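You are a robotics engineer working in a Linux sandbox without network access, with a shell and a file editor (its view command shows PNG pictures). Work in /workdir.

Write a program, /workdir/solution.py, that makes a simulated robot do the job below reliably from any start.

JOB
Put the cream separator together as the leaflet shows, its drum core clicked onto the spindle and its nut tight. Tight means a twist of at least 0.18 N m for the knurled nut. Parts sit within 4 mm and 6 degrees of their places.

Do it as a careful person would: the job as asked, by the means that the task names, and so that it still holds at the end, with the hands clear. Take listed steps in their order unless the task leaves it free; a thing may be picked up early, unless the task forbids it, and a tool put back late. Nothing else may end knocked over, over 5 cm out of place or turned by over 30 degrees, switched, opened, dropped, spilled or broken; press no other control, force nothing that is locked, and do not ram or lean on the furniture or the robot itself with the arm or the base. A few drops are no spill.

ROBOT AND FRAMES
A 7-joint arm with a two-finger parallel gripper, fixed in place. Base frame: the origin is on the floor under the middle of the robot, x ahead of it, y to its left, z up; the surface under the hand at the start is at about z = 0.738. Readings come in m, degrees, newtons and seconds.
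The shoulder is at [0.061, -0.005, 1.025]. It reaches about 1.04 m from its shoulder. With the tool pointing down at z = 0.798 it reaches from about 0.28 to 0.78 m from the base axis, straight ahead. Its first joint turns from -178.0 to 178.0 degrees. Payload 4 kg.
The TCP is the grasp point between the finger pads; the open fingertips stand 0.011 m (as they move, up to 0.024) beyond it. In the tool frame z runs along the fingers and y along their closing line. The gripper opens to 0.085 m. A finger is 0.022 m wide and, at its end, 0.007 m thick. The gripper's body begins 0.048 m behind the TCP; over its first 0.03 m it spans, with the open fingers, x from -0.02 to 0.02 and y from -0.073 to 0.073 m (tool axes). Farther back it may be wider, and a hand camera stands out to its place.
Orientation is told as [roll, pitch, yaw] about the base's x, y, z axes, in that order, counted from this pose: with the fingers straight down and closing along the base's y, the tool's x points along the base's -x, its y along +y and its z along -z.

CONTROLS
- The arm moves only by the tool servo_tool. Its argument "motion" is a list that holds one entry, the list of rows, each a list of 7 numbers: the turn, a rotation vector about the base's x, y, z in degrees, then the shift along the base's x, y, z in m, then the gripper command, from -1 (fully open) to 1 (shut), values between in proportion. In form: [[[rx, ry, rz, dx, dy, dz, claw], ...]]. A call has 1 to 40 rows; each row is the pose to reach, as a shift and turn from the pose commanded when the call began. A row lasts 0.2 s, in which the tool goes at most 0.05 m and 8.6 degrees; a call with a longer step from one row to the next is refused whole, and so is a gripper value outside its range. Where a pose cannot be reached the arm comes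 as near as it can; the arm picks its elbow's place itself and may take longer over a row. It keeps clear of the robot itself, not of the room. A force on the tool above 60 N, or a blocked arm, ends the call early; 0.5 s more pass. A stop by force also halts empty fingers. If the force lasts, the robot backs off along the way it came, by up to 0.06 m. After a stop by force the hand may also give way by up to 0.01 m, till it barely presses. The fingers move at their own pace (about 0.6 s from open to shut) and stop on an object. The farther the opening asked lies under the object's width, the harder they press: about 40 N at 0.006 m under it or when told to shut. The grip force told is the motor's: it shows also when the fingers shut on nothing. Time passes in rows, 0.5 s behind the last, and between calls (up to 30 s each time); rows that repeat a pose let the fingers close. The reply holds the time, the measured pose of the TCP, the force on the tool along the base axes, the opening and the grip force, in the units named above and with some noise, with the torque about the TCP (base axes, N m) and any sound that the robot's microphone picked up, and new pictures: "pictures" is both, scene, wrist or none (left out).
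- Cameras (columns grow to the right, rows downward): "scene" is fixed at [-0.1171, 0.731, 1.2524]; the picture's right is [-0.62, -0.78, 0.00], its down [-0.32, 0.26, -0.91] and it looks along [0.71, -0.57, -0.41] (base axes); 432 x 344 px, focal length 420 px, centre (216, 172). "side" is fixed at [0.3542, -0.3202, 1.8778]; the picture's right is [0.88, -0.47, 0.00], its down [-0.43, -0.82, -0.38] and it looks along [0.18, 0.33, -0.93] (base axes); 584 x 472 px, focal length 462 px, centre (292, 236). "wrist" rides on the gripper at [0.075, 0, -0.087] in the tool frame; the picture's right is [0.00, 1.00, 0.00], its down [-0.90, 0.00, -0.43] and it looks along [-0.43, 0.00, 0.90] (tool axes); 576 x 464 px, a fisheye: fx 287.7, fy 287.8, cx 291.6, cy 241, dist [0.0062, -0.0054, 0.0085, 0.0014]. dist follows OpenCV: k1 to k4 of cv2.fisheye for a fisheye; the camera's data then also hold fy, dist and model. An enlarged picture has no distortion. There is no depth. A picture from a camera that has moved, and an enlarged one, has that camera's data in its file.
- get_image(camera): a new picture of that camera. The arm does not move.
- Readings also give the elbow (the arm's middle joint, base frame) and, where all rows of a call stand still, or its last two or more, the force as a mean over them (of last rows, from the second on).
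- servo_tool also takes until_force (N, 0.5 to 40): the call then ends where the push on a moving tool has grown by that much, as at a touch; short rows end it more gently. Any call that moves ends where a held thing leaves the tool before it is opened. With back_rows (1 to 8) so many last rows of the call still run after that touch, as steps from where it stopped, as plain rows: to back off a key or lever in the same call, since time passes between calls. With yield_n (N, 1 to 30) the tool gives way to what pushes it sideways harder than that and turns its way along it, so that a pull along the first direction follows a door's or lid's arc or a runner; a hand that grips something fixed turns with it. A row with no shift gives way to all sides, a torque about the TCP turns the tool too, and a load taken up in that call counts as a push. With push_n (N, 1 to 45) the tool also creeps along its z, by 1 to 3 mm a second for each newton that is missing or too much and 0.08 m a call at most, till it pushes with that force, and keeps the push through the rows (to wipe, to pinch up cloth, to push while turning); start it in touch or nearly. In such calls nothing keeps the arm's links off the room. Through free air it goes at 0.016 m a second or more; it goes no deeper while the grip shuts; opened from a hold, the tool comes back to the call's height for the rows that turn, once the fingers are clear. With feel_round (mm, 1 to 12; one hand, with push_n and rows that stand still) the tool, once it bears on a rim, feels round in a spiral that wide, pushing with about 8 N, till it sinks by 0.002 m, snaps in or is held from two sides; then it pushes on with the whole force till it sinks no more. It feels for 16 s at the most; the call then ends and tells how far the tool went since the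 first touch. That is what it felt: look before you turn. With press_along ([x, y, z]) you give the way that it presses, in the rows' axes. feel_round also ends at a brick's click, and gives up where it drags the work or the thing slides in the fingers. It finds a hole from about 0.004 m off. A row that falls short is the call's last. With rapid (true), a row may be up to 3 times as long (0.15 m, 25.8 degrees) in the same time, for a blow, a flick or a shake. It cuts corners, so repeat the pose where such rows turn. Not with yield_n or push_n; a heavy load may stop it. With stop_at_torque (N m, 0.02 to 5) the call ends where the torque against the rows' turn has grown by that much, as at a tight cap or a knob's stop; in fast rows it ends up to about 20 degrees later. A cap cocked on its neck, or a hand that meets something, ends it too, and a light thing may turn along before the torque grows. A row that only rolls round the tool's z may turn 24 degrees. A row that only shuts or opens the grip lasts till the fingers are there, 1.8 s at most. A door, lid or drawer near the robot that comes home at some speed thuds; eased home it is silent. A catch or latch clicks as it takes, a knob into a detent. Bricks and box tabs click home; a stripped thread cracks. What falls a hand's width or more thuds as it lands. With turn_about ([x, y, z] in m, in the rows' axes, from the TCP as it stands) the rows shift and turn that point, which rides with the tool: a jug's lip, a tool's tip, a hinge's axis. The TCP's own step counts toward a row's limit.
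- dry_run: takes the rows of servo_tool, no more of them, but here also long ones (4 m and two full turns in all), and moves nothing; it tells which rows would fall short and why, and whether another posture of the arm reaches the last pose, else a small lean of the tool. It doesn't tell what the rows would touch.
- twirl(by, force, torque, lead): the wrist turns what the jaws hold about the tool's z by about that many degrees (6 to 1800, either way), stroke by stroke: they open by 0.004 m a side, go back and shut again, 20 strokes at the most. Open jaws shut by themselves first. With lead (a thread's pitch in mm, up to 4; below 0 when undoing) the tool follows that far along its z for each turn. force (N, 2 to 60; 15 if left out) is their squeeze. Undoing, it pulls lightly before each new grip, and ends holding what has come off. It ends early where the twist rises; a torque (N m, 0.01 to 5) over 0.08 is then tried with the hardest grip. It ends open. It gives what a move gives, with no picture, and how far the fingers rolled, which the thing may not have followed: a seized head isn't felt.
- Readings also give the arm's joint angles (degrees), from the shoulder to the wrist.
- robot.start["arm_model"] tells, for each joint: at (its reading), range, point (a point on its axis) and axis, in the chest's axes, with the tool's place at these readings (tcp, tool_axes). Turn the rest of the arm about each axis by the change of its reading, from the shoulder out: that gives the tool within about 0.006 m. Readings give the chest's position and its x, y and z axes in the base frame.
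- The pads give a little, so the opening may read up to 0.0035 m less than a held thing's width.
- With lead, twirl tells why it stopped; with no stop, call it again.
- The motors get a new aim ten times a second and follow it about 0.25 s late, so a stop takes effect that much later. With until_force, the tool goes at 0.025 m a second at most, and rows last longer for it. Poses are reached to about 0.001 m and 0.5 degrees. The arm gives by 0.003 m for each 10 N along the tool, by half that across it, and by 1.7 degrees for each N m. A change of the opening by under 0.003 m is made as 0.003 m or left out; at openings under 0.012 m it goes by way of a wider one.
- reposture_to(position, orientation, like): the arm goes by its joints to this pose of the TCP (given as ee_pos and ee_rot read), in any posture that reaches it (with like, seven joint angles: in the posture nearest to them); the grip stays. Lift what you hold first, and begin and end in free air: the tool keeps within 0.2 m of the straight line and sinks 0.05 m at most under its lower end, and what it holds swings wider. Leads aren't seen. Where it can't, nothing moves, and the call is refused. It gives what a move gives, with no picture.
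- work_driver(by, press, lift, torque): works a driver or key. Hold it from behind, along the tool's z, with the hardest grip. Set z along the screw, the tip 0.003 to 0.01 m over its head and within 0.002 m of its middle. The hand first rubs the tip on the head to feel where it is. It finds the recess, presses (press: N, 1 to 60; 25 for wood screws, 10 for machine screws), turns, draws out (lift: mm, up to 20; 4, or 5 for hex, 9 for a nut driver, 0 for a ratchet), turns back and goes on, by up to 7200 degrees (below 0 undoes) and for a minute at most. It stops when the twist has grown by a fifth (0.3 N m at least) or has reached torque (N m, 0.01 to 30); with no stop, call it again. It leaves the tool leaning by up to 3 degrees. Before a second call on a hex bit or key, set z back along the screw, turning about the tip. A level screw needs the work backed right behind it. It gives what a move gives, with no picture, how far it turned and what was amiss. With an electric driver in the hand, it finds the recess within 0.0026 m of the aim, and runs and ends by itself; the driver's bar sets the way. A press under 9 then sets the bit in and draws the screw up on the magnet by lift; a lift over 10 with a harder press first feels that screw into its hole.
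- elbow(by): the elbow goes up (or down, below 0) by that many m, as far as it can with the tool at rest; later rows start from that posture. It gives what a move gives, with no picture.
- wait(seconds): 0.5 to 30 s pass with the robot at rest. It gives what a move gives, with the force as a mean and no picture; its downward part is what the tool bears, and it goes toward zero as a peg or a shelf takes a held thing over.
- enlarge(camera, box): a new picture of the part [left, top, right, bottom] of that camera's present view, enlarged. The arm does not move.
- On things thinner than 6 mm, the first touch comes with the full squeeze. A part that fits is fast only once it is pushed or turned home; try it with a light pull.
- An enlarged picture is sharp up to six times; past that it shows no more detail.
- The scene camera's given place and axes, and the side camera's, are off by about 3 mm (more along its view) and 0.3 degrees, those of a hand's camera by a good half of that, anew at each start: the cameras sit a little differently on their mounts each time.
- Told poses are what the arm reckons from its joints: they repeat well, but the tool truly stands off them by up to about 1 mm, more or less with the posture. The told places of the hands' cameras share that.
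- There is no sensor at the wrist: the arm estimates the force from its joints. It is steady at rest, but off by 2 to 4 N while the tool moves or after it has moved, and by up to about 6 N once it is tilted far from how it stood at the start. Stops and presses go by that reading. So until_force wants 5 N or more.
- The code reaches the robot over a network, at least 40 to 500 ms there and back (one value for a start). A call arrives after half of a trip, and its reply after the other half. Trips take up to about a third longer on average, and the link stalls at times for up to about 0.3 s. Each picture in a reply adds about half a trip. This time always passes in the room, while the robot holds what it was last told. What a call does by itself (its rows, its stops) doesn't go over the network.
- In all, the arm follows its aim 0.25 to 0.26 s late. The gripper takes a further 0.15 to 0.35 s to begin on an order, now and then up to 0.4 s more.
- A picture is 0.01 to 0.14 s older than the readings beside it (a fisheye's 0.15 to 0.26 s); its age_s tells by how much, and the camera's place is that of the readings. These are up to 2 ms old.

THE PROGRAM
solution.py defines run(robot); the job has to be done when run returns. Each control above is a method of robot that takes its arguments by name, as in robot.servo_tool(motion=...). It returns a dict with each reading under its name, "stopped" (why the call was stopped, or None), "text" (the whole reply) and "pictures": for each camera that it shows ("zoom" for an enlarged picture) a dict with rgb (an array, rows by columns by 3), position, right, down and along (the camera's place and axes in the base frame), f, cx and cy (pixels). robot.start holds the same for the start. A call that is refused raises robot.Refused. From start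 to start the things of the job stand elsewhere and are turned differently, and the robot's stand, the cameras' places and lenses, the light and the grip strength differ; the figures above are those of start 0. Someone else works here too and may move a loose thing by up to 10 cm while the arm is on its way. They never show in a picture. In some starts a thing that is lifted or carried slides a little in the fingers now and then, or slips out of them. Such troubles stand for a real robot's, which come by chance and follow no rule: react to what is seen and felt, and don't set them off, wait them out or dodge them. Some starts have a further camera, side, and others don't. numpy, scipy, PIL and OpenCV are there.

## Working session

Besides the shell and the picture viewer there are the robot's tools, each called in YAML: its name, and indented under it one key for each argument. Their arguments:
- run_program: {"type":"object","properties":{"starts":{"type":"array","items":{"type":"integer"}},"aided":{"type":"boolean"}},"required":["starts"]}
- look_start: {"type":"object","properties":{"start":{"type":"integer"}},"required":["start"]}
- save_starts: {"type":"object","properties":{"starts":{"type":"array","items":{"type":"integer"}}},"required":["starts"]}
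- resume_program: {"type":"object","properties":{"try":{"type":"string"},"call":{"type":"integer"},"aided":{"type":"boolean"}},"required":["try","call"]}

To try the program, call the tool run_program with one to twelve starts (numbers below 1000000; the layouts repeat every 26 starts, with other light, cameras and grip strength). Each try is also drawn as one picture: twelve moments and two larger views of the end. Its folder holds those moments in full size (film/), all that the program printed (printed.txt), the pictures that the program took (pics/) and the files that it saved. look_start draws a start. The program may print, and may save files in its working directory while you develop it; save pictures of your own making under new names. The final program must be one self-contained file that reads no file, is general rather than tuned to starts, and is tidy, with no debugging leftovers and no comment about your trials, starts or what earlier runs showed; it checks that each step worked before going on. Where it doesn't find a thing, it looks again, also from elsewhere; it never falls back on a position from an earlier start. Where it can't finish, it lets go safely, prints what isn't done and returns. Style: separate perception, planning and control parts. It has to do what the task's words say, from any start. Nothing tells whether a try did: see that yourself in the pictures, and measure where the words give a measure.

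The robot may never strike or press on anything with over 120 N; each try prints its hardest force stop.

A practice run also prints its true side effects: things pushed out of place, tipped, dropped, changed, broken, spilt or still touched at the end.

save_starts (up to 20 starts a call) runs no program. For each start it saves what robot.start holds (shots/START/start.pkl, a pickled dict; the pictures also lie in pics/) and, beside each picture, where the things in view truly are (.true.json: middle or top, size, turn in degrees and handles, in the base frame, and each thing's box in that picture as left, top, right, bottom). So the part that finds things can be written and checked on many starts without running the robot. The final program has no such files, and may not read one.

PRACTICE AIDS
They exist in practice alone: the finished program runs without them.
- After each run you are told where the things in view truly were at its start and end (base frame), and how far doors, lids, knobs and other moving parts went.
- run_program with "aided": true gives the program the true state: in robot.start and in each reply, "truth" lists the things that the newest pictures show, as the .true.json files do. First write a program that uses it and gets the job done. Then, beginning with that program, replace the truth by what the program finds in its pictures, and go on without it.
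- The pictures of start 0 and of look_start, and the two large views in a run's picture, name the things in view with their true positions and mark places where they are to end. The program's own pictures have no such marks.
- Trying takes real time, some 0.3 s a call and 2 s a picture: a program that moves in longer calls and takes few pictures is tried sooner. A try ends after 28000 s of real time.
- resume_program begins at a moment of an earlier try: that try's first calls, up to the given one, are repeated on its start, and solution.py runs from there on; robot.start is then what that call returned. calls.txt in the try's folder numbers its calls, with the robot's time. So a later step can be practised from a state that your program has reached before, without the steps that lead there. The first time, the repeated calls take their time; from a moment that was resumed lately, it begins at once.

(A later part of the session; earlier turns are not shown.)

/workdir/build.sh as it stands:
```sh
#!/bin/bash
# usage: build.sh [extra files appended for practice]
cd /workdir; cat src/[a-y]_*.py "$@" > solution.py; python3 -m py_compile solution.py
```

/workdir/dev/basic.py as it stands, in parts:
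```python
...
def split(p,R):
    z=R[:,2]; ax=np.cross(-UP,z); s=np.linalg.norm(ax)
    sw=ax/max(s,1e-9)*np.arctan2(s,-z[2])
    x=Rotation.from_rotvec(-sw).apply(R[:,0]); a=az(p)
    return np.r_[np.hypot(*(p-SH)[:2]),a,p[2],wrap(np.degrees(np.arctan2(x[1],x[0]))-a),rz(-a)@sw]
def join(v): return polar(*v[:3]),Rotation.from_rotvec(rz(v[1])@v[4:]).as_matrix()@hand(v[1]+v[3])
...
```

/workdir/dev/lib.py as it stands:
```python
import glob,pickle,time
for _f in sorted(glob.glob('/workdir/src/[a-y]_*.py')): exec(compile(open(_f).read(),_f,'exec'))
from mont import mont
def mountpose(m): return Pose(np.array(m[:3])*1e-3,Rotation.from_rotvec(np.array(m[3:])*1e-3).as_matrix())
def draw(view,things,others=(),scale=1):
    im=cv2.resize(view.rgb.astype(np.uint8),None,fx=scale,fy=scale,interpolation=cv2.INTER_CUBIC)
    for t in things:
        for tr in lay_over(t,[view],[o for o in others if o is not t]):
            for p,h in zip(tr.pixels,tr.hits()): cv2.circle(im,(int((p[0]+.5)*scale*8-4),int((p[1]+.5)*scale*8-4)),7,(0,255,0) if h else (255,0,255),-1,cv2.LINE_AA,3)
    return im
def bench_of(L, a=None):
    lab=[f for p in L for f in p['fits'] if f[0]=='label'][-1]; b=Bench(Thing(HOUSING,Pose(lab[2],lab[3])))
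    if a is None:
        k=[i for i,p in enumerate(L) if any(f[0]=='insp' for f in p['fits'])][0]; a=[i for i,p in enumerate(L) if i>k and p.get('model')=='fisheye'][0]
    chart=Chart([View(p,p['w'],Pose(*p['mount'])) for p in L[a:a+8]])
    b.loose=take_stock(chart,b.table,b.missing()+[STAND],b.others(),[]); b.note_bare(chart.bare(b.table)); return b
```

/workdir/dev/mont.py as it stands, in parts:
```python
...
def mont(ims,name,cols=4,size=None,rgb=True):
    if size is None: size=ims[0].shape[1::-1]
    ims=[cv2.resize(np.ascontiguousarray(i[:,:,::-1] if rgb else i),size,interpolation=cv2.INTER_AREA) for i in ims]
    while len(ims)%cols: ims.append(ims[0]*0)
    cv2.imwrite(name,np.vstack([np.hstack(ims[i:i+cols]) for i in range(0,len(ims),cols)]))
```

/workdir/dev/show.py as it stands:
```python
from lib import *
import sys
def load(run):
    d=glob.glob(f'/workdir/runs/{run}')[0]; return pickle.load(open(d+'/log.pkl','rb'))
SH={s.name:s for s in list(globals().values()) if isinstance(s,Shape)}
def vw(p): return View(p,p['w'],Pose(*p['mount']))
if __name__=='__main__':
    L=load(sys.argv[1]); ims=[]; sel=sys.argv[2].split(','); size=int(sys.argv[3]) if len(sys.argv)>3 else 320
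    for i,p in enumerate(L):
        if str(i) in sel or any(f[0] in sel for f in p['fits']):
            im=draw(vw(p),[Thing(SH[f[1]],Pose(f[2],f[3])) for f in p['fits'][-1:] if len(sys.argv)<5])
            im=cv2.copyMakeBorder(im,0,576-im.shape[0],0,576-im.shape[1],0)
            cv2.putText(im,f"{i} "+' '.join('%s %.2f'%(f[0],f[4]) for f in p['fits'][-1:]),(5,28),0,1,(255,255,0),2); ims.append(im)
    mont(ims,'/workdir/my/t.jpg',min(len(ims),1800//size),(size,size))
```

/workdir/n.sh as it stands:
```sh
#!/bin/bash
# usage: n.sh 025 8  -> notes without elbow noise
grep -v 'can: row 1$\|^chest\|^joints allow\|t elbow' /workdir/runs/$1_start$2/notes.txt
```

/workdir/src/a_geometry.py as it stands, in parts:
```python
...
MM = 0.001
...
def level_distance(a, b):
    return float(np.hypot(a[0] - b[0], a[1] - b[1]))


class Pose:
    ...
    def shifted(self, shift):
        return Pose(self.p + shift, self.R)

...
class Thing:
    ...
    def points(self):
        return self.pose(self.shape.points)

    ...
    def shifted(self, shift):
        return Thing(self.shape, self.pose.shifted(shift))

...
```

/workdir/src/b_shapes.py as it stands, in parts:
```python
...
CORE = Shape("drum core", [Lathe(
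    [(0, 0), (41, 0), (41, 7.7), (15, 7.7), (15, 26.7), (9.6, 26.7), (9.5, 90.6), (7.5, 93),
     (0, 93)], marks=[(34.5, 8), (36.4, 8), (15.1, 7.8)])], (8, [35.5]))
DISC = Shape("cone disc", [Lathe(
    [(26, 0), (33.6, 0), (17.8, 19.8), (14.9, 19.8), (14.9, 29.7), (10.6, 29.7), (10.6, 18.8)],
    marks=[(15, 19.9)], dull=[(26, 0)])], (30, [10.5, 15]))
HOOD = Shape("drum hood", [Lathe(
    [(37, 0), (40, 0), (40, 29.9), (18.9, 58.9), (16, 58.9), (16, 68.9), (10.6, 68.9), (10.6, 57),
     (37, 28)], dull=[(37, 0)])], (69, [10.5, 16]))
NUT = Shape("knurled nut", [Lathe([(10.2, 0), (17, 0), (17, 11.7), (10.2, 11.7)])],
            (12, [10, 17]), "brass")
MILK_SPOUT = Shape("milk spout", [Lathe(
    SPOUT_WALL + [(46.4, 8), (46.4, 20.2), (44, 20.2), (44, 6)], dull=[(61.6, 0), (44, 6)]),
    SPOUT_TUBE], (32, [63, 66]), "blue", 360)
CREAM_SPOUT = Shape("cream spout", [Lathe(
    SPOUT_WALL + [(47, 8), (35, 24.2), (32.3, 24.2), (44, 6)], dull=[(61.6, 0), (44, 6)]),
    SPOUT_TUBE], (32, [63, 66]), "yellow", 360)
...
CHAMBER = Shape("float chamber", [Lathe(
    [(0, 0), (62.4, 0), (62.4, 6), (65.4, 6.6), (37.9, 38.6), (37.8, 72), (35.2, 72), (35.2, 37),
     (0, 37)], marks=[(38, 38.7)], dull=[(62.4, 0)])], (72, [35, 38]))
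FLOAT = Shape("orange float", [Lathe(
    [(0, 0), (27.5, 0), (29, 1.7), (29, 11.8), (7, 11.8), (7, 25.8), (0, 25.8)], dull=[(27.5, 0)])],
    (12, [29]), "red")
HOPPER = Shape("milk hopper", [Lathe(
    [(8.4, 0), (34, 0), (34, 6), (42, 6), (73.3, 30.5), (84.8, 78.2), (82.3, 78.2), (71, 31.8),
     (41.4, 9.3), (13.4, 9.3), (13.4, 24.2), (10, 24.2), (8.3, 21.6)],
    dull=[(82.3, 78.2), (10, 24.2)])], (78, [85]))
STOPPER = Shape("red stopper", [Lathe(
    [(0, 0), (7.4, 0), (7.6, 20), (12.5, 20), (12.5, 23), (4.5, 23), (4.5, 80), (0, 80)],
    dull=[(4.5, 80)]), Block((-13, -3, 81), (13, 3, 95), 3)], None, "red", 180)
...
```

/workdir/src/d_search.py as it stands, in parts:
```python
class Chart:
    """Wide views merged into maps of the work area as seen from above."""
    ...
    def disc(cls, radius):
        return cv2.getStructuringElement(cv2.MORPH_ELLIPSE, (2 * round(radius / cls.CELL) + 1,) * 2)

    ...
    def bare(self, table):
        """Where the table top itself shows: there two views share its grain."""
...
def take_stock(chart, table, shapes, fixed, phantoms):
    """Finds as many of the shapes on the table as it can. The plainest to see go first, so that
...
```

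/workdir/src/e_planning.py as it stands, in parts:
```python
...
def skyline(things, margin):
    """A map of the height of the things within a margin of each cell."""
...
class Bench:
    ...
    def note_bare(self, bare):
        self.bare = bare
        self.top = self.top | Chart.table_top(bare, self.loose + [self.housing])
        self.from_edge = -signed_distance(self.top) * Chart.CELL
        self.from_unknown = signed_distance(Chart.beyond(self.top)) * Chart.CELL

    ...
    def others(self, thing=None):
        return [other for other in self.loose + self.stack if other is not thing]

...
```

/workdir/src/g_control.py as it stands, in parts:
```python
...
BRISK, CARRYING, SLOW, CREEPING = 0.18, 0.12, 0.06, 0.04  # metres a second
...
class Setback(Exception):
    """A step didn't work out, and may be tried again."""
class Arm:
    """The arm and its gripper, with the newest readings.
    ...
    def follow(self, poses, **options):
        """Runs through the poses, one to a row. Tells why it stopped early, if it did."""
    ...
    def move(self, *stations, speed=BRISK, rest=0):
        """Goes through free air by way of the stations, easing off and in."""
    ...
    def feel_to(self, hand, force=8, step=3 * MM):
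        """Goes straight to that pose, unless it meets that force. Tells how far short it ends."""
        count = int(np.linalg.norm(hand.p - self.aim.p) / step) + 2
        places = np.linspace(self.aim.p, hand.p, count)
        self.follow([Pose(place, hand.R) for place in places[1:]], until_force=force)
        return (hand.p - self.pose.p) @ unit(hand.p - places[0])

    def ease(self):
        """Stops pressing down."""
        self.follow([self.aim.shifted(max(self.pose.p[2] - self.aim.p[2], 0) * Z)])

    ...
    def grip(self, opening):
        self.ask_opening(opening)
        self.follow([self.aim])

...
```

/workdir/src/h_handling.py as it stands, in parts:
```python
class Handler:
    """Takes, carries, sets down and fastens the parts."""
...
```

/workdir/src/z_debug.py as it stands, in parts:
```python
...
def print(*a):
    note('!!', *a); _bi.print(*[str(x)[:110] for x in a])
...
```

resume_program:
  try: "032_start25"
  call: 240
  aided: true

```text
start 25: the program ran to its end; ended at 616 s after 43 calls; force stops 0; side effects: sep chamber is still touched; picture: runs/034_start25/film.png
truly, at the start (base frame, m): cone disc middle [0.43, 0.123, 0.749], turned 4.0 degrees; cone disc middle [0.5, 0.047, 0.749], turned 52.0 degrees; cone disc middle [0.593, 0.003, 0.749], turned -79.0 degrees; drum hood middle [0.315, 0.207, 0.769], turned 72.0 degrees; milk spout middle [0.214, 0.362, 0.75], turned 143.0 degrees; cream spout middle [0.78, 0.113, 0.75], turned 122.0 degrees; float chamber middle [0.345, 0.456, 0.77], turned -129.0 degrees; orange float middle [0.53, 0.18, 0.747], turned 170.0 degrees; milk hopper middle [0.091, 0.571, 0.773], turned -33.0 degrees; red stopper middle [0.386, 0.263, 0.783], turned -55.0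 degrees; drum core middle [0.626, 0.244, 0.781], turned 135.0 degrees; knurled nut middle [0.699, -0.006, 0.74], turned 64.0 degrees; wiring chart middle [0.754, 0.419, 0.856], turned 141.0 degrees; separator leaflet middle [0.415, 0.684, 0.867], turned -39.0 degrees
truly, at the end (base frame, m): cone disc middle [0.478, 0.333, 0.836], turned 25.0 degrees; cone disc middle [0.478, 0.333, 0.86], turned 88.0 degrees; cone disc middle [0.478, 0.333, 0.848], turned -44.0 degrees; drum hood middle [0.478, 0.333, 0.855], turned 63.0 degrees; milk spout middle [0.454, 0.352, 0.839], turned 141.0 degrees; cream spout middle [0.504, 0.312, 0.865], turned -39.0 degrees; float chamber middle [0.478, 0.331, 0.925], turned 159.0 degrees; orange float middle [0.53, 0.18, 0.747], turned 170.0 degrees; milk hopper middle [0.091, 0.571, 0.773], turned -33.0 degrees; red stopper middle [0.541, 0.051, 0.783], turned -27.0 degrees; drum core middle [0.477, 0.332, 0.859], turned 140.0 degrees; knurled nut middle [0.477, 0.332, 0.895], turned 87.0 degrees; wiring chart middle [0.754, 0.419, 0.856], turned 141.0 degrees; separator leaflet middle [0.415, 0.684, 0.867], turned -39.0 degrees
start [479.  333.2 983.3] [ 0.1 -1.5  1. ] mi 453,352,839 140.0 cr 502,312,865 -39.0 fl 478,333,959 161.0
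0 above [478.3 332.9 937.1] [ 0.  -1.7  0. ] mi 453,352,839 140.0 cr 502,312,865 -39.0 fl 477,332,913 161.0
0 pressed [478.9 333.2 935.4] [ 0.7 -1.8  2.3] mi 453,352,839 140.0 cr 502,312,865 -39.0 fl 478,333,911 161.0
1 above [478.7 332.9 937.3] [ 0.7 -1.1 -0.3] mi 454,352,839 141.0 cr 504,312,865 -39.0 fl 478,332,914 159.0
1 pressed [479.1 333.3 935.3] [-0.1  0.2  4.6] mi 454,352,839 141.0 cr 504,312,865 -39.0 fl 478,333,912 159.0
2 above [480.1 333.6 936.8] [ 0.8 -0.3  0.9] mi 454,352,839 141.0 cr 504,312,865 -39.0 fl 479,333,914 159.0
2 pressed [479.9 333.1 935.2] [2.6 1.4 3.5] mi 454,352,839 141.0 cr 504,312,865 -39.0 fl 479,333,912 159.0
3 above [479.4 334.3 937.2] [ 1.   0.  -1.2] mi 454,352,839 141.0 cr 504,312,865 -39.0 fl 479,333,914 159.0
3 pressed [479.8 334.4 935.2] [-0.4  0.3  2.9] mi 454,352,839 141.0 cr 504,312,865 -39.0 fl 479,334,912 159.0
4 above [478.6 332.9 937.2] [ 0.3 -1.8 -0.4] mi 454,352,839 141.0 cr 504,312,865 -39.0 fl 478,332,914 159.0
4 pressed [479.  333.2 935.3] [ 1.2 -0.8  2.4] mi 454,352,839 141.0 cr 504,312,865 -39.0 fl 478,333,912 159.0
5 above [479.3 332.2 936.8] [ 0.4 -0.7  0. ] mi 454,352,839 141.0 cr 504,312,865 -39.0 fl 478,331,914 159.0
5 pressed [479.6 332.6 935.3] [ 0.7 -0.2  4.6] mi 454,352,839 141.0 cr 504,312,865 -39.0 fl 479,332,912 159.0
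```

```bash
cd /workdir && cat > my/probe4.py <<'E'


def run(robot):
    arm = Arm(robot); arm.claw = 1.0
    def look():
        tr = robot.get_image(camera='scene')['truth']
        tr = tr if isinstance(tr, list) else sum(tr.values(), [])
        return '/'.join('%d' % t['yaw'] for t in tr if t['name'].split()[-1] in ('spout', 'chamber'))
    top = arm.aim.shifted([-0.0004, 0, 0])
    for depth in (0.0478, 0.0505, 0.0478):
        out = [look()]
        for k in range(10):
            arm.move(top.shifted(-0.039 * Z), speed=CREEPING)
            arm.feel_to(top.shifted(-depth * Z)); arm.ease(); arm.follow([arm.aim])
            out.append(look())
        _bi.print(depth, *out)
E
./build.sh src/z_debug.py my/probe4.py
```

```text
(no output)
```

resume_program:
  try: "032_start25"
  call: 240
  aided: true

```text
start 25: the program ran to its end; ended at 714 s after 153 calls; force stops 0; side effects: sep chamber is still touched; picture: runs/035_start25/film.png
truly, at the start (base frame, m): cone disc middle [0.43, 0.123, 0.749], turned 4.0 degrees; cone disc middle [0.5, 0.047, 0.749], turned 52.0 degrees; cone disc middle [0.593, 0.003, 0.749], turned -79.0 degrees; drum hood middle [0.315, 0.207, 0.769], turned 72.0 degrees; milk spout middle [0.214, 0.362, 0.75], turned 143.0 degrees; cream spout middle [0.78, 0.113, 0.75], turned 122.0 degrees; float chamber middle [0.345, 0.456, 0.77], turned -129.0 degrees; orange float middle [0.53, 0.18, 0.747], turned 170.0 degrees; milk hopper middle [0.091, 0.571, 0.773], turned -33.0 degrees; red stopper middle [0.386, 0.263, 0.783], turned -55.0 degrees; drum core middle [0.626, 0.244, 0.781], turned 135.0 degrees; knurled nut middle [0.699, -0.006, 0.74], turned 64.0 degrees; wiring chart middle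 [0.754, 0.419, 0.856], turned 141.0 degrees; separator leaflet middle [0.415, 0.684, 0.867], turned -39.0 degrees
truly, at the end (base frame, m): milk spout middle [0.452, 0.353, 0.839], turned 142.0 degrees; cream spout middle [0.5, 0.311, 0.865], turned -43.0 degrees; float chamber middle [0.477, 0.332, 0.913], turned 159.0 degrees; orange float middle [0.53, 0.18, 0.747], turned 170.0 degrees; milk hopper middle [0.091, 0.571, 0.773], turned -33.0 degrees; red stopper middle [0.541, 0.051, 0.783], turned -27.0 degrees; wiring chart middle [0.754, 0.419, 0.856], turned 141.0 degrees; separator leaflet middle [0.415, 0.684, 0.867], turned -39.0 degrees
0.0478 140/-39/161 140/-39/161 140/-39/161 140/-39/161 140/-39/161 140/-39/161 140/-39/161 140/-39/160 142/-44/158 142/-44/158 142/-44/158
0.0505 142/-44/158 142/-44/158 142/-44/158 142/-44/158 142/-44/158 142/-43/158 142/-43/159 142/-43/159 142/-43/159 142/-43/159 142/-43/159
0.0478 142/-43/159 142/-43/159 142/-43/159 142/-43/159 142/-43/159 142/-43/159 142/-43/159 142/-43/159 142/-43/159 142/-43/159 142/-43/159
```

```bash
cd /workdir && cat > my/drop.py <<'E'


_go0 = Handler.go
_D = {'n': 0, 'rng': None, 'done': set()}
def _go(self, hand):
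    if _D['rng'] is None:
        _D['rng'] = np.random.default_rng(int(abs(self.bench.housing.pose.p[0]) * 1e7))
    rng = _D['rng']
    if self.grip and _D['n'] < 4 and self.grip.shape not in _D['done'] and rng.random() < DROP_P.get(self.grip.shape, 0):
        _D['n'] += 1; _D['done'].add(self.grip.shape)
        route = self.bench.route(self.arm.aim, hand, self.grip)
        gone = np.cumsum([np.linalg.norm(b.p - a.p) for a, b in zip([self.arm.aim] + route, route)])
        k = max(1, int(np.searchsorted(gone, rng.uniform(0.15, 1.0) * gone[-1])))
        self.arm.move(*route[:k], speed=CARRYING)
        load = self.grip.load(self.arm.pose)
        print('DROP %s from %.0f mm, %.0f mm off the axis' % (load.shape.name, 1e3 * (load.points[:, 2].min() - self.bench.table), 1e3 * level_distance(load.middle, self.bench.housing.middle)))
        self.arm.grip(self.grip.width + 0.01); self.arm.follow([self.arm.aim] * 2); self.arm.grip(0)
        raise Setback('dropped')
    return _go0(self, hand)
Handler.go = _go
DROP_P = {CORE: .4, DISC: .15, HOOD: .3, NUT: .4, MILK_SPOUT: .2, CREAM_SPOUT: .2, CHAMBER: .3, FLOAT: .4, HOPPER: .3, STOPPER: .6}
E
./build.sh src/z_debug.py my/drop.py; grep -h '!! Setback' runs/0{12,13,14,15,22,23,25}_*/notes.txt | cut -c1-90 | sed 's/[0-9]\+/N/g' | sort | uniq -c | sort -rn | head -30; grep -h -B1 '!! Setback.*left' runs/0{22,23,25}_*/notes.txt | grep '^    t' | cut -c1-110
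```

```text
     20 !! Setback: the arm fell short.
     18 !! Setback: the red stopper isn't where it was.
     13 !! Setback: there is no way to take the red stopper.
     11 !! Setback: the cone disc doesn't sit as it should.
      9 !! Setback: the milk hopper isn't where it was.
      9 !! Setback: the drum core is nowhere to be seen.
      9 !! Setback: stopped in row N: the held thing left the tool; the commanded pose is now the 
      7 !! Setback: there is no way to take the knurled nut.
      7 !! Setback: there is no way to take the cream spout.
      6 !! Setback: the red stopper doesn't sit as it should.
      5 !! Setback: the nut doesn't get tight.
      5 !! Setback: the fingers met something on their way to the red stopper.
      4 !! Setback: the red stopper doesn't go down into its place.
      4 !! Setback: the fingers met something on their way to the orange float.
      3 !! Setback: the fingers didn't close on the milk hopper.
      3 !! Setback: the drum core isn't where it was.
      2 !! Setback: the red stopper isn't in the hand as it was taken.
      2 !! Setback: the milk hopper doesn't sit as it should.
      2 !! Setback: the cream spout isn't where it was.
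      2 !! Setback: the cream spout doesn't sit as it should.
      2 !! Setback: the cone disc isn't where it was.
      2 !! Setback: stopped in row N: the held thing left the tool; the commanded pose is now the
      1 !! Setback: the orange float doesn't sit as it should.
      1 !! Setback: the milk spout doesn't sit as it should.
      1 !! Setback: the milk hopper isn't in the hand as it was taken.
      1 !! Setback: the float chamber isn't where it was.
      1 !! Setback: the fingers didn't close on the knurled nut.
      1 !! Setback: the fingers didn't close on the cone disc.
      1 !! Setback: the drum hood isn't where it was.
      1 !! Setback: the cream spout has turned too far in the hand.
    t 321.30 n 24  p [599.0 242.5 805.9] err [95.0 -231.7 -155.7] F [-2.1 -0.2 0.9] w 0.0 stopped in row 8: th
    t 585.70 n 23  p [620.9 411.7 846.3] err [177.6 -83.1 -137.9] F [-0.8 -1.5 -1.3] w 0.0 stopped in row 9: t
    t 313.50 n 28  p [719.7 -172.1 808.2] err [120.7 -400.6 -157.2] F [-2.1 0.9 1.4] w 0.0 stopped in row 4: t
    t 260.30 n 6  p [757.2 207.7 803.7] err [0.2 -0.2 0.4] F [1.5 0.3 -0.2] w 0.0 stopped in row 6: the held t
    t 260.90 n 7  p [757.1 207.8 804.3] err [-0.1 0.1 -29.4] F [1.3 0.0 0.1] w 0.0 stopped in row 1: the held 
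```

run_program:
  starts: [30,31,32,33]

```text
start 30: the program ran to its end; ended at 1003 s after 476 calls; force stops 0; side effects: none; picture: runs/036_start30/film.png
truly, at the start (base frame, m): cone disc middle [0.625, -0.297, 0.764], turned 15.0 degrees; cone disc middle [0.46, -0.349, 0.764], turned -101.0 degrees; cone disc middle [0.54, -0.474, 0.764], turned 172.0 degrees; drum hood middle [0.474, -0.165, 0.784], turned -150.0 degrees; milk spout middle [0.531, 0.131, 0.765], turned 79.0 degrees; cream spout middle [0.7, -0.497, 0.765], turned -86.0 degrees; float chamber middle [0.721, 0.049, 0.785], turned -95.0 degrees; orange float middle [0.513, -0.049, 0.762], turned -93.0 degrees; milk hopper middle [0.716, 0.232, 0.788], turned -95.0 degrees; red stopper middle [0.592, -0.176, 0.798], turned -79.0 degrees; drum core middle [0.747, -0.249, 0.796], turned -8.0 degrees; knurled nut middle [0.449, -0.485, 0.755], turned -126.0 degrees
truly, at the end (base frame, m): cone disc middle [0.672, -0.128, 0.851], turned 40.0 degrees; cone disc middle [0.672, -0.127, 0.863], turned -61.0 degrees; cone disc middle [0.672, -0.128, 0.875], turned -148.0 degrees; drum hood middle [0.672, -0.128, 0.87], turned -140.0 degrees; milk spout middle [0.673, -0.097, 0.854], turned 88.0 degrees; cream spout middle [0.671, -0.16, 0.88], turned -93.0 degrees; float chamber middle [0.672, -0.128, 0.926], turned 176.0 degrees; orange float middle [0.672, -0.128, 0.94], turned -113.0 degrees; milk hopper middle [0.671, -0.128, 0.995], turned -99.0 degrees; red stopper middle [0.672, -0.128, 1.009], turned -95.0 degrees; drum core middle [0.671, -0.128, 0.874], turned 167.0 degrees; knurled nut middle [0.671, -0.128, 0.91], turned -98.0 degrees
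truly, parts that move: cherry stoner lever turns from 0 (shut) to 74 (open) degrees: -0 at the start, -0 to -0 on the way, -0 at the end
DROP red stopper from 39 mm, 237 mm off the axis
Setback: dropped.
DROP cream spout from 50 mm, 240 mm off the axis
Setback: dropped.
Setback: the arm finds no way into a working posture.
DROP float chamber from 143 mm, 182 mm off the axis
Setback: dropped.
The cream separator is put together.

start 31: the program ran to its end; ended at 1112 s after 506 calls; force stops 0; side effects: none; picture: runs/036_start31/film.png
truly, at the start (base frame, m): cone disc middle [0.38, 0.197, 0.755], turned 150.0 degrees; cone disc middle [0.497, 0.168, 0.755], turned -44.0 degrees; cone disc middle [0.597, 0.04, 0.755], turned 37.0 degrees; drum hood middle [0.265, 0.271, 0.774], turned 94.0 degrees; milk spout middle [0.131, 0.414, 0.756], turned 146.0 degrees; cream spout middle [0.793, 0.136, 0.756], turned 48.0 degrees; float chamber middle [0.272, 0.546, 0.776], turned 141.0 degrees; orange float middle [0.293, 0.387, 0.753], turned -43.0 degrees; milk hopper middle [0.024, 0.66, 0.779], turned 38.0 degrees; red stopper middle [0.659, 0.236, 0.789], turned -39.0 degrees; drum core middle [0.539, 0.331, 0.786], turned -101.0 degrees; knurled nut middle [0.619, 0.168, 0.746], turned -81.0 degrees
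truly, at the end (base frame, m): cone disc middle [0.408, 0.411, 0.854], turned 176.0 degrees; cone disc middle [0.408, 0.411, 0.866], turned 9.0 degrees; cone disc middle [0.408, 0.411, 0.842], turned 92.0 degrees; drum hood middle [0.408, 0.411, 0.86], turned 90.0 degrees; milk spout middle [0.382, 0.428, 0.845], turned 146.0 degrees; cream spout middle [0.434, 0.392, 0.871], turned -34.0 degrees; float chamber middle [0.407, 0.411, 0.917], turned 77.0 degrees; orange float middle [0.408, 0.412, 0.931], turned -118.0 degrees; milk hopper middle [0.407, 0.412, 0.986], turned 22.0 degrees; red stopper middle [0.416, 0.363, 0.997], turned 11.0 degrees; drum core middle [0.408, 0.411, 0.864], turned -75.0 degrees; knurled nut middle [0.408, 0.411, 0.901], turned -48.0 degrees
truly, parts that move: cherry stoner lever turns from 0 (shut) to 74 (open) degrees: -0 at the start, -0 to -0 on the way, -0 at the end
Setback: stopped in row 9: the held thing left the tool; the commanded pose is now the measured one.
DROP red stopper from 308 mm, 67 mm off the axis
Setback: dropped.
Setback: the arm fell short.
Setback: the arm fell short.
Setback: the arm fell short.
Setback: the arm fell short.
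Setback: the arm fell short.
Setback: the arm fell short.
Not done: red stopper

start 32: the program ran to its end; ended at 3393 s after 1246 calls; force stops 0; side effects: sep stopper on the floor; picture: runs/036_start32/film.png
truly, at the start (base frame, m): cone disc middle [0.441, 0.124, 0.759], turned 57.0 degrees; cone disc middle [0.536, 0.054, 0.759], turned 174.0 degrees; cone disc middle [0.627, -0.006, 0.759], turned 42.0 degrees; drum hood middle [0.399, 0.223, 0.778], turned -41.0 degrees; milk spout middle [0.208, 0.399, 0.76], turned 140.0 degrees; cream spout middle [0.817, 0.146, 0.76], turned -46.0 degrees; float chamber middle [0.392, 0.486, 0.78], turned 153.0 degrees; orange float middle [0.327, 0.288, 0.757], turned 166.0 degrees; milk hopper middle [0.245, 0.604, 0.783], turned -41.0 degrees; red stopper middle [0.696, 0.103, 0.793], turned 69.0 degrees; drum core middle [0.676, 0.292, 0.79], turned 153.0 degrees; knurled nut middle [0.718, -0.061, 0.75], turned -168.0 degrees
truly, at the end (base frame, m): cone disc middle [0.508, 0.354, 0.858], turned 71.0 degrees; cone disc middle [0.508, 0.354, 0.87], turned -38.0 degrees; cone disc middle [0.508, 0.355, 0.846], turned 76.0 degrees; drum hood middle [0.507, 0.354, 0.864], turned -37.0 degrees; milk spout middle [0.243, 0.298, 0.763], turned 175.0 degrees; cream spout middle [0.817, 0.146, 0.76], turned -46.0 degrees; float chamber middle [0.399, 0.494, 0.78], turned 152.0 degrees; orange float middle [0.326, 0.283, 0.757], turned 160.0 degrees; milk hopper middle [0.245, 0.604, 0.783], turned -41.0 degrees; red stopper middle [1.276, -0.122, 0.014], turned -115.0 degrees; drum core middle [0.508, 0.354, 0.868], turned -142.0 degrees; knurled nut middle [0.508, 0.354, 0.905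], turned -153.0 degrees
truly, parts that move: cherry stoner lever turns from 0 (shut) to 74 (open) degrees: -0 at the start, -0 to -0 on the way, -0 at the end
DROP cone disc from 121 mm, 97 mm off the axis
Setback: dropped.
DROP milk spout from 184 mm, 102 mm off the axis
Setback: dropped.
Setback: the hand met something on its way to the milk spout.
Setback: the milk spout isn't where it was.
Setback: the milk spout isn't where it was.
Setback: the milk spout isn't where it was.
Setback: the milk spout isn't where it was.
Setback: the hand met something on its way to the milk spout.
Not done: milk spout, cream spout, float chamber, orange float, milk hopper, red stopper

start 33: the program ran to its end; ended at 1245 s after 551 calls; force stops 0; side effects: none; picture: runs/036_start33/film.png
truly, at the start (base frame, m): cone disc middle [0.531, -0.105, 0.759], turned -56.0 degrees; cone disc middle [0.589, -0.222, 0.759], turned -68.0 degrees; cone disc middle [0.741, -0.334, 0.759], turned 3.0 degrees; drum hood middle [0.439, -0.022, 0.779], turned 52.0 degrees; milk spout middle [0.359, 0.207, 0.76], turned 122.0 degrees; cream spout middle [0.836, -0.209, 0.76], turned -63.0 degrees; float chamber middle [0.538, 0.272, 0.78], turned -46.0 degrees; orange float middle [0.505, 0.093, 0.757], turned -50.0 degrees; milk hopper middle [0.371, 0.482, 0.783], turned 8.0 degrees; red stopper middle [0.63, -0.029, 0.793], turned 9.0 degrees; drum core middle [0.721, -0.006, 0.791], turned -65.0 degrees; knurled nut middle [0.697, -0.213, 0.75], turned -105.0 degrees
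truly, at the end (base frame, m): cone disc middle [0.531, -0.105, 0.759], turned -56.0 degrees; cone disc middle [0.589, -0.222, 0.759], turned -68.0 degrees; cone disc middle [0.741, -0.334, 0.759], turned 3.0 degrees; drum hood middle [0.439, -0.022, 0.779], turned 52.0 degrees; milk spout middle [0.359, 0.207, 0.76], turned 122.0 degrees; cream spout middle [0.836, -0.209, 0.76], turned -63.0 degrees; float chamber middle [0.538, 0.272, 0.78], turned -46.0 degrees; orange float middle [0.505, 0.093, 0.757], turned -50.0 degrees; milk hopper middle [0.371, 0.482, 0.783], turned 8.0 degrees; red stopper middle [0.63, -0.029, 0.793], turned 9.0 degrees; drum core middle [0.622, 0.078, 0.875], turned -61.0 degrees; knurled nut middle [0.697, -0.213, 0.75], turned -105.0 degrees
truly, parts that move: cherry stoner lever turns from 0 (shut) to 74 (open) degrees: -0 at the start, -0 to -0 on the way, -0 at the end
DROP drum core from 125 mm, 51 mm off the axis
Setback: dropped.
Setback: the drum core is nowhere to be seen.
Setback: the drum core is nowhere to be seen.
Setback: the drum core is nowhere to be seen.
Setback: the drum core is nowhere to be seen.
Setback: the drum core is nowhere to be seen.
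Setback: there is no way to take the drum core.
Not done: drum core, cone disc, cone disc, cone disc, drum hood, knurled nut, milk spout, cream spout, float chamber, or
```

```bash
cd /workdir; ./n.sh 036 31 | cut -c1-190 | awk '/DROP red/{f=1} f' | grep -v '^    t.*w 8[45]' | head -50
```

```text
!! DROP red stopper from 308 mm, 67 mm off the axis
    t 769.50 n 1  p [432.4 348.4 1148.8] err [-0.6 0.4 -0.3] F [0.0 -0.3 0.9] w 42.8  
    t 770.50 n 2  p [432.4 348.4 1148.8] err [-0.6 0.4 -0.3] F [-0.1 -0.3 0.8] w 42.8  
    t 771.80 n 1  p [432.4 348.4 1148.8] err [-0.6 0.4 -0.3] F [-0.1 -0.1 0.9] w 0.0  
!! Setback: dropped.
    t 773.80 n 7  p [432.7 347.9 1178.3] err [-0.3 -0.1 -0.8] F [0.2 -1.3 -0.2] w 0.0  
  insp red stopper 84 [0.7 1.1 -8.8] tilt 8.39 yaw -11.13 m 0.41 cpu 1.50
stock 86 stand 560,214 0.67 cpu 4.39
  SHORT [78.6 21.0 -42.8 126.4 62.4 32.4 -86.0]  row 10 (row 10: the arm would meet the robot's body; short by 0.011 m and 0.0 degrees)
!! Setback: the arm fell short.
  insp red stopper 94 [3.7 -0.6 1.9] tilt 11.85 yaw -10.32 m 0.37 cpu 1.61
stock 96 stand 560,214 0.65 cpu 3.99
  SHORT [81.9 24.2 -42.2 122.1 62.8 37.4 -90.3]  row 11 (row 11: the arm would meet the robot's body; short by 0.009 m and 0.0 degrees)
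!! Setback: the arm fell short.
  insp red stopper 104 [1.2 2.7 -5.4] tilt 9.62 yaw -18.52 m 0.35 cpu 1.58
stock 106 stand 560,214 0.67 cpu 4.09
  SHORT [86.9 17.4 -22.3 126.6 53.2 25.9 -77.7]  row 10 (row 10: the arm would meet the robot's body; short by 0.017 m and 0.0 degrees)
!! Setback: the arm fell short.
  insp red stopper 114 [-3.2 2.3 -9.9] tilt 2.88 yaw -38.10 m 0.27 cpu 1.56
stock 116 stand 560,214 0.64 cpu 4.50
  SHORT [78.3 22.5 -46.1 125.6 63.8 35.6 -88.9]  row 11 (row 11: the arm would meet the robot's body; short by 0.032 m and 1.0 degrees)
!! Setback: the arm fell short.
  insp red stopper 124 [-0.5 -1.2 2.8] tilt 1.16 yaw 64.51 m 0.29 cpu 1.57
stock 126 stand 560,215 0.66 cpu 4.05
  SHORT [79.1 15.8 -37.2 131.4 59.0 27.4 -83.0]  row 10 (row 10: the arm would meet the robot's body; short by 0.022 m and 1.0 degrees)
!! Setback: the arm fell short.
  insp red stopper 134 [-2.9 1.7 -9.9] tilt 9.04 yaw -1.62 m 0.31 cpu 1.60
stock 136 stand 560,214 0.64 cpu 3.55
  SHORT [85.8 16.3 -20.9 127.6 50.9 23.7 -73.1]  row 10 (row 10: the arm would meet the robot's body; short by 0.022 m and 1.0 degrees)
!! Setback: the arm fell short.
!! Not done: red stopper
end cpu 104.44 pictures 144
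```

View /workdir/runs/036_start32/film.png

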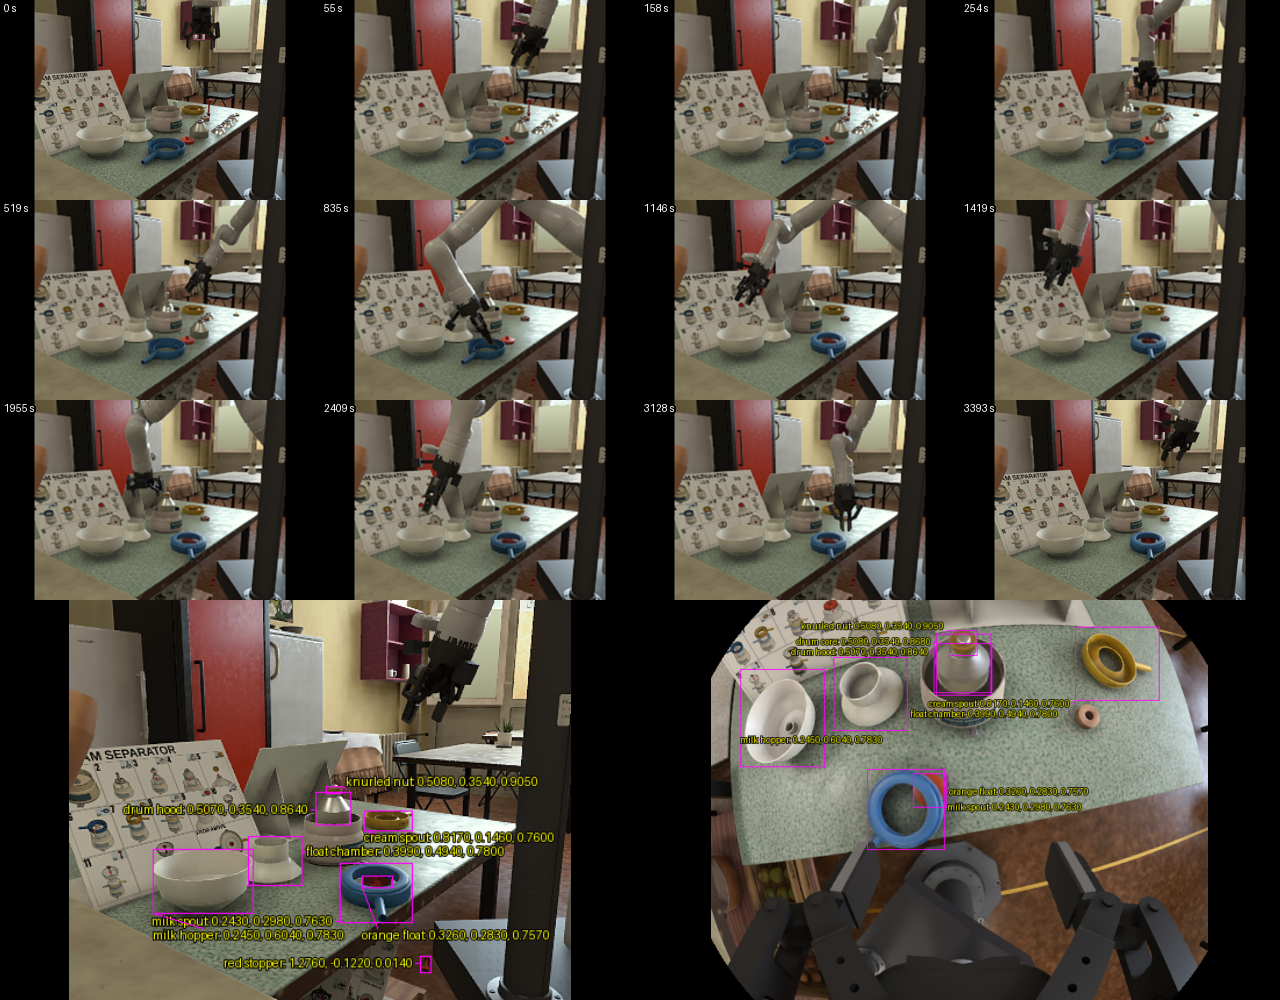

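```bash
cd /workdir && ./n.sh 036 31 | grep -A1 SHORT | grep '^    t' | cut -c1-100; echo; ./n.sh 036 33 | awk '/DROP/{f=1} f' | grep -v '^    t' | cut -c1-130 | head -40
```

```text
    t 827.20 n 23  p [-35.8 404.0 898.4] err [272.3 203.5 -0.1] F [0.1 1.0 2.0] w 85.2  
    t 884.00 n 23  p [-43.5 423.5 897.7] err [238.3 209.4 -0.8] F [-0.3 -1.5 3.4] w 85.2  
    t 937.90 n 22  p [19.9 415.4 898.0] err [315.8 133.9 -0.5] F [0.5 0.2 1.2] w 85.2  
    t 995.40 n 23  p [-44.1 404.0 898.3] err [257.3 200.3 -0.2] F [-1.2 -0.8 2.0] w 85.2  
    t 1052.00 n 23  p [-8.3 378.1 898.4] err [328.2 180.9 -0.1] F [-0.5 0.6 1.7] w 85.2  
    t 1105.40 n 23  p [28.2 412.0 898.5] err [337.1 162.2 -0.0] F [-1.3 -0.2 1.9] w 85.2  

!! DROP drum core from 125 mm, 51 mm off the axis
!! Setback: dropped.
  insp drum core 20 [-4.4 -0.0 -11.4] tilt 5.13 yaw -0.14 m 0.13 cpu 1.00
stock 22 hopper 372,481 0.55 spout 375,180 0.50 spout 820,-178 0.52 chamber 539,272 0.56 float 505,93 0.58 hood 438,-21 0.48 stand
  insp drum core 30 [-12.2 1.0 4.1] tilt 8.32 yaw -0.18 m 0.14 cpu 1.27
  insp drum core 32 [-1.9 -11.6 4.6] tilt 6.06 yaw 0.18 m 0.18 cpu 1.27
  hunt drum core 34 [271.5 335.5 744.5] [324.0 399.5 803.7] tilt 141.02 m 0.29 cpu 2.58
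  hunt drum core 35 [697.5 107.5 744.5] [619.2 54.1 767.8] tilt 149.76 m 0.62 cpu 2.02
  hunt drum core 36 [204.0 437.5 744.5] [151.8 541.0 771.3] tilt 72.86 m 0.33 cpu 2.41
  hunt drum core 37 [888.0 -242.0 744.5] [826.7 -173.3 709.5] tilt 168.85 m 0.72 cpu 2.02
  insp drum core 38 [1.9 -8.8 0.7] tilt 166.40 yaw 1.36 m 0.62 cpu 0.25
  hunt drum core 40 [358.5 266.5 744.5] [377.8 200.2 735.3] tilt 150.16 m 0.58 cpu 2.07
  hunt drum core 41 [247.5 379.0 744.5] [198.7 349.8 773.2] tilt 107.24 m 0.58 cpu 2.92
  hunt drum core 42 [813.0 -167.0 744.5] [815.4 -154.1 808.4] tilt 140.21 m 0.55 cpu 2.07
  hunt drum core 43 [936.0 -354.5 744.5] [979.3 -405.0 798.7] tilt 64.45 m 0.64 cpu 2.66
  hunt drum core 44 [670.5 149.5 744.5] [692.4 61.9 801.6] tilt 125.97 m 0.29 cpu 2.15
  hunt drum core 45 [267.0 481.0 744.5] [319.2 463.7 804.0] tilt 171.74 m 0.34 cpu 2.05
  hunt drum core 46 [976.5 -183.5 744.5] [1042.3 -112.9 801.5] tilt 138.43 m 0.30 cpu 2.47
  hunt drum core 47 [901.5 -299.0 744.5] [889.5 -369.3 772.7] tilt 134.14 m 0.30 cpu 3.04
  hunt drum core 48 [852.0 -419.0 744.5] [915.8 -452.9 783.6] tilt 65.08 m 0.65 cpu 2.72
  insp drum core 49 [-3.7 -3.8 9.1] tilt 74.45 yaw 0.22 m 0.19 cpu 1.11
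  hunt drum core 51 [183.0 482.5 744.5] [148.0 450.0 787.5] tilt 103.71 m 0.64 cpu 2.95
  hunt drum core 52 [300.0 205.0 744.5] [367.5 188.7 743.6] tilt 157.55 m 0.49 cpu 2.11
  hunt drum core 53 [897.0 -192.5 744.5] [821.4 -187.5 718.9] tilt 166.63 m 0.61 cpu 2.09
  hunt drum core 54 [484.5 127.0 744.5] [388.3 172.2 729.2] tilt 169.44 m 0.66 cpu 2.09
  insp drum core 55 [-5.5 1.5 4.9] tilt 175.86 yaw -0.08 m 0.59 cpu 0.38
!! Setback: the drum core is nowhere to be seen.
  insp drum core 57 [-1.1 2.0 -12.3] tilt 4.40 yaw -0.12 m 0.14 cpu 0.98
stock 59 hopper 372,481 0.55 spout 375,181 0.54 spout 823,-181 0.52 chamber 539,272 0.55 float 505,93 0.59 hood 439,-21 0.51 stand
  insp drum core 67 [-1.1 -1.9 -9.9] tilt 4.75 yaw 0.06 m 0.18 cpu 1.15
  insp drum core 69 [6.1 -6.4 -8.6] tilt 5.92 yaw 0.17 m 0.14 cpu 1.14
  hunt drum core 71 [301.5 229.0 744.5] [359.9 176.9 737.0] tilt 167.19 m 0.56 cpu 2.20
  hunt drum core 72 [373.5 95.5 744.5] [350.9 156.7 781.0] tilt 145.62 m 0.63 cpu 2.02
  hunt drum core 73 [1033.5 -258.5 744.5] [1112.8 -318.0 797.5] tilt 62.85 m 0.67 cpu 2.59
  hunt drum core 74 [264.0 469.0 744.5] [320.0 480.0 783.9] tilt 165.60 m 0.30 cpu 2.47
  hunt drum core 75 [1009.5 -215.0 744.5] [1067.2 -154.9 806.9] tilt 141.57 m 0.30 cpu 2.26
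  hunt drum core 76 [1020.0 -306.5 744.5] [1091.9 -327.8 813.9] tilt 66.76 m 0.70 cpu 2.56
  hunt drum core 77 [204.0 448.0 744.5] [155.8 453.8 766.4] tilt 108.15 m 0.34 cpu 2.71
  hunt drum core 78 [363.0 260.5 744.5] [374.9 191.8 734.7] tilt 158.44 m 0.55 cpu 2.05
  hunt drum core 79 [328.5 116.5 744.5] [367.8 164.8 752.0] tilt 174.96 m 0.64 cpu 2.04
```

```bash
cd /workdir && ./n.sh 036 32 | awk '/DROP cone/{f=1} f' | grep 'HEARD\|^[a-z!]\|^  [a-z]' | cut -c1-150 | head -30; ./n.sh 036 32 | grep -c hunt; ./n.sh 036 30 | grep -B3 'no way into' | cut -c1-150
```

```text
!! DROP cone disc from 121 mm, 97 mm off the axis
    t 254.50 n 2  p [536.3 261.6 910.5] err [-0.1 -0.3 -0.1] F [0.9 0.6 0.9] w 39.6  HEARD thud
    t 255.90 n 1  p [536.3 261.6 910.5] err [-0.1 -0.3 -0.1] F [1.0 0.5 0.9] w 0.0  HEARD thud
!! Setback: dropped.
  insp cone disc 34 [0.5 -0.4 -11.9] tilt 0.08 yaw -0.03 m 0.91 cpu 0.45
stock 36 hopper 246,605 0.59 spout 232,380 0.55 spout 796,170 0.60 chamber 392,487 0.59 float 328,289 0.74 hood 399,224 0.58 stand 632,140 0.78 disc 6
  insp red stopper 44 [9.8 -4.3 -13.3] tilt 8.16 yaw 34.62 m 0.21 cpu 1.33
  insp red stopper 46 [12.0 -0.1 -15.1] tilt 6.46 yaw 0.29 m 0.25 cpu 1.41
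  insp red stopper 48 [-16.6 -2.7 -9.9] tilt 10.57 yaw -28.39 m 0.24 cpu 1.38
  hunt red stopper 50 [187.5 710.5 743.9] [261.0 764.1 778.7] tilt 10.11 m 0.38 cpu 5.11
  hunt red stopper 51 [142.5 665.5 743.9] [60.4 735.6 799.3] tilt 22.96 m 0.28 cpu 5.05
  hunt red stopper 52 [217.5 370.0 743.9] [141.6 317.3 788.6] tilt 21.97 m 0.31 cpu 5.14
  hunt red stopper 53 [66.0 428.5 743.9] [-19.8 390.1 759.3] tilt 23.11 m 0.26 cpu 5.25
  hunt red stopper 54 [105.0 395.5 743.9] [31.7 409.9 759.3] tilt 27.20 m 0.53 cpu 5.49
  hunt red stopper 55 [237.0 709.0 743.9] [283.6 780.3 778.5] tilt 147.82 m 0.26 cpu 5.23
  hunt red stopper 56 [154.5 394.0 743.9] [213.2 339.2 700.4] tilt 26.50 m 0.29 cpu 5.10
  hunt red stopper 57 [141.0 616.0 743.9] [63.6 685.6 812.0] tilt 164.01 m 0.31 cpu 5.12
  hunt red stopper 58 [553.5 427.0 743.9] [591.1 483.7 771.3] tilt 27.12 m 0.39 cpu 5.36
  hunt red stopper 59 [195.0 454.0 743.9] [232.8 436.8 743.7] tilt 13.20 m 0.45 cpu 4.89
  hunt red stopper 60 [871.5 149.5 743.9] [860.7 110.1 747.2] tilt 18.34 m 0.52 cpu 5.14
  hunt red stopper 61 [778.5 175.0 768.1] [775.6 211.8 781.2] tilt 31.05 m 0.44 cpu 5.07
  hunt red stopper 62 [244.5 455.5 743.9] [183.5 402.6 728.9] tilt 15.24 m 0.42 cpu 4.95
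  hunt red stopper 63 [537.0 262.0 743.9] [496.0 339.0 754.0] tilt 25.48 m 0.28 cpu 5.08
  hunt red stopper 64 [589.5 365.5 743.9] [623.5 430.5 800.6] tilt 25.17 m 0.16 cpu 5.11
  hunt red stopper 65 [267.0 368.5 751.9] [181.8 393.5 794.3] tilt 13.10 m 0.24 cpu 5.25
  hunt red stopper 66 [235.5 305.5 743.9] [250.6 392.6 768.0] tilt 30.18 m 0.28 cpu 5.21
  hunt red stopper 67 [496.5 290.5 809.4] [523.6 339.2 831.2] tilt 159.70 m 0.41 cpu 5.01
  hunt red stopper 68 [565.5 302.5 793.0] [521.7 350.4 798.6] tilt 169.37 m 0.38 cpu 4.89
  hunt red stopper 69 [496.5 233.5 743.9] [496.7 292.7 736.1] tilt 14.23 m 0.38 cpu 5.00
  hunt red stopper 70 [565.5 221.5 743.9] [620.1 148.0 786.5] tilt 15.02 m 0.28 cpu 5.07
226
    t 601.50 n 19  p [587.7 -193.9 1019.7] err [0.1 -0.2 0.2] F [0.3 0.5 3.5] w 84.7  
  insp cream spout 63 [-6.6 1.3 -6.4] tilt 2.34 yaw -0.11 m 0.25 cpu 1.30
    t 607.70 n 12  p [387.3 -40.6 1058.3] err [-0.2 -0.3 -0.4] F [-0.6 1.7 -0.8] w 84.7  
!! Setback: the arm finds no way into a working posture.
```

```bash
cd /workdir/dev && cat > _t.py <<'E'
from show import *
ims=[]
for run,k in (('036_start33',22),('036_start32',36),('036_start31',86)):
    L=load(run); b=bench_of(L); b0=b.bare.copy(); old=list(b.loose)
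    chart=Chart([vw(p) for p in L[k:k+8]]); del L
    b.loose=take_stock(chart,b.table,[t.shape for t in old],[b.housing],[]); b.note_bare(chart.bare(b.table))
    tops=skyline(b.others(),6*MM)
    area=cv2.morphologyEx(b.top,cv2.MORPH_CLOSE,Chart.disc(0.045))
    im=np.zeros((*Chart.SIZE,3),np.uint8); im[area>0]=(70,70,70); im[b.top>0]=(120,120,200); im[b0>0]=(255,0,0); im[b.bare>0]=(200,200,200); im[tops>0]=(0,130,0)
    ims.append(im[::-1][100:1060])
mont(ims,'/workdir/my/t.jpg',3,(600,600))
E
python3 _t.py
```

```text
(no output)
```

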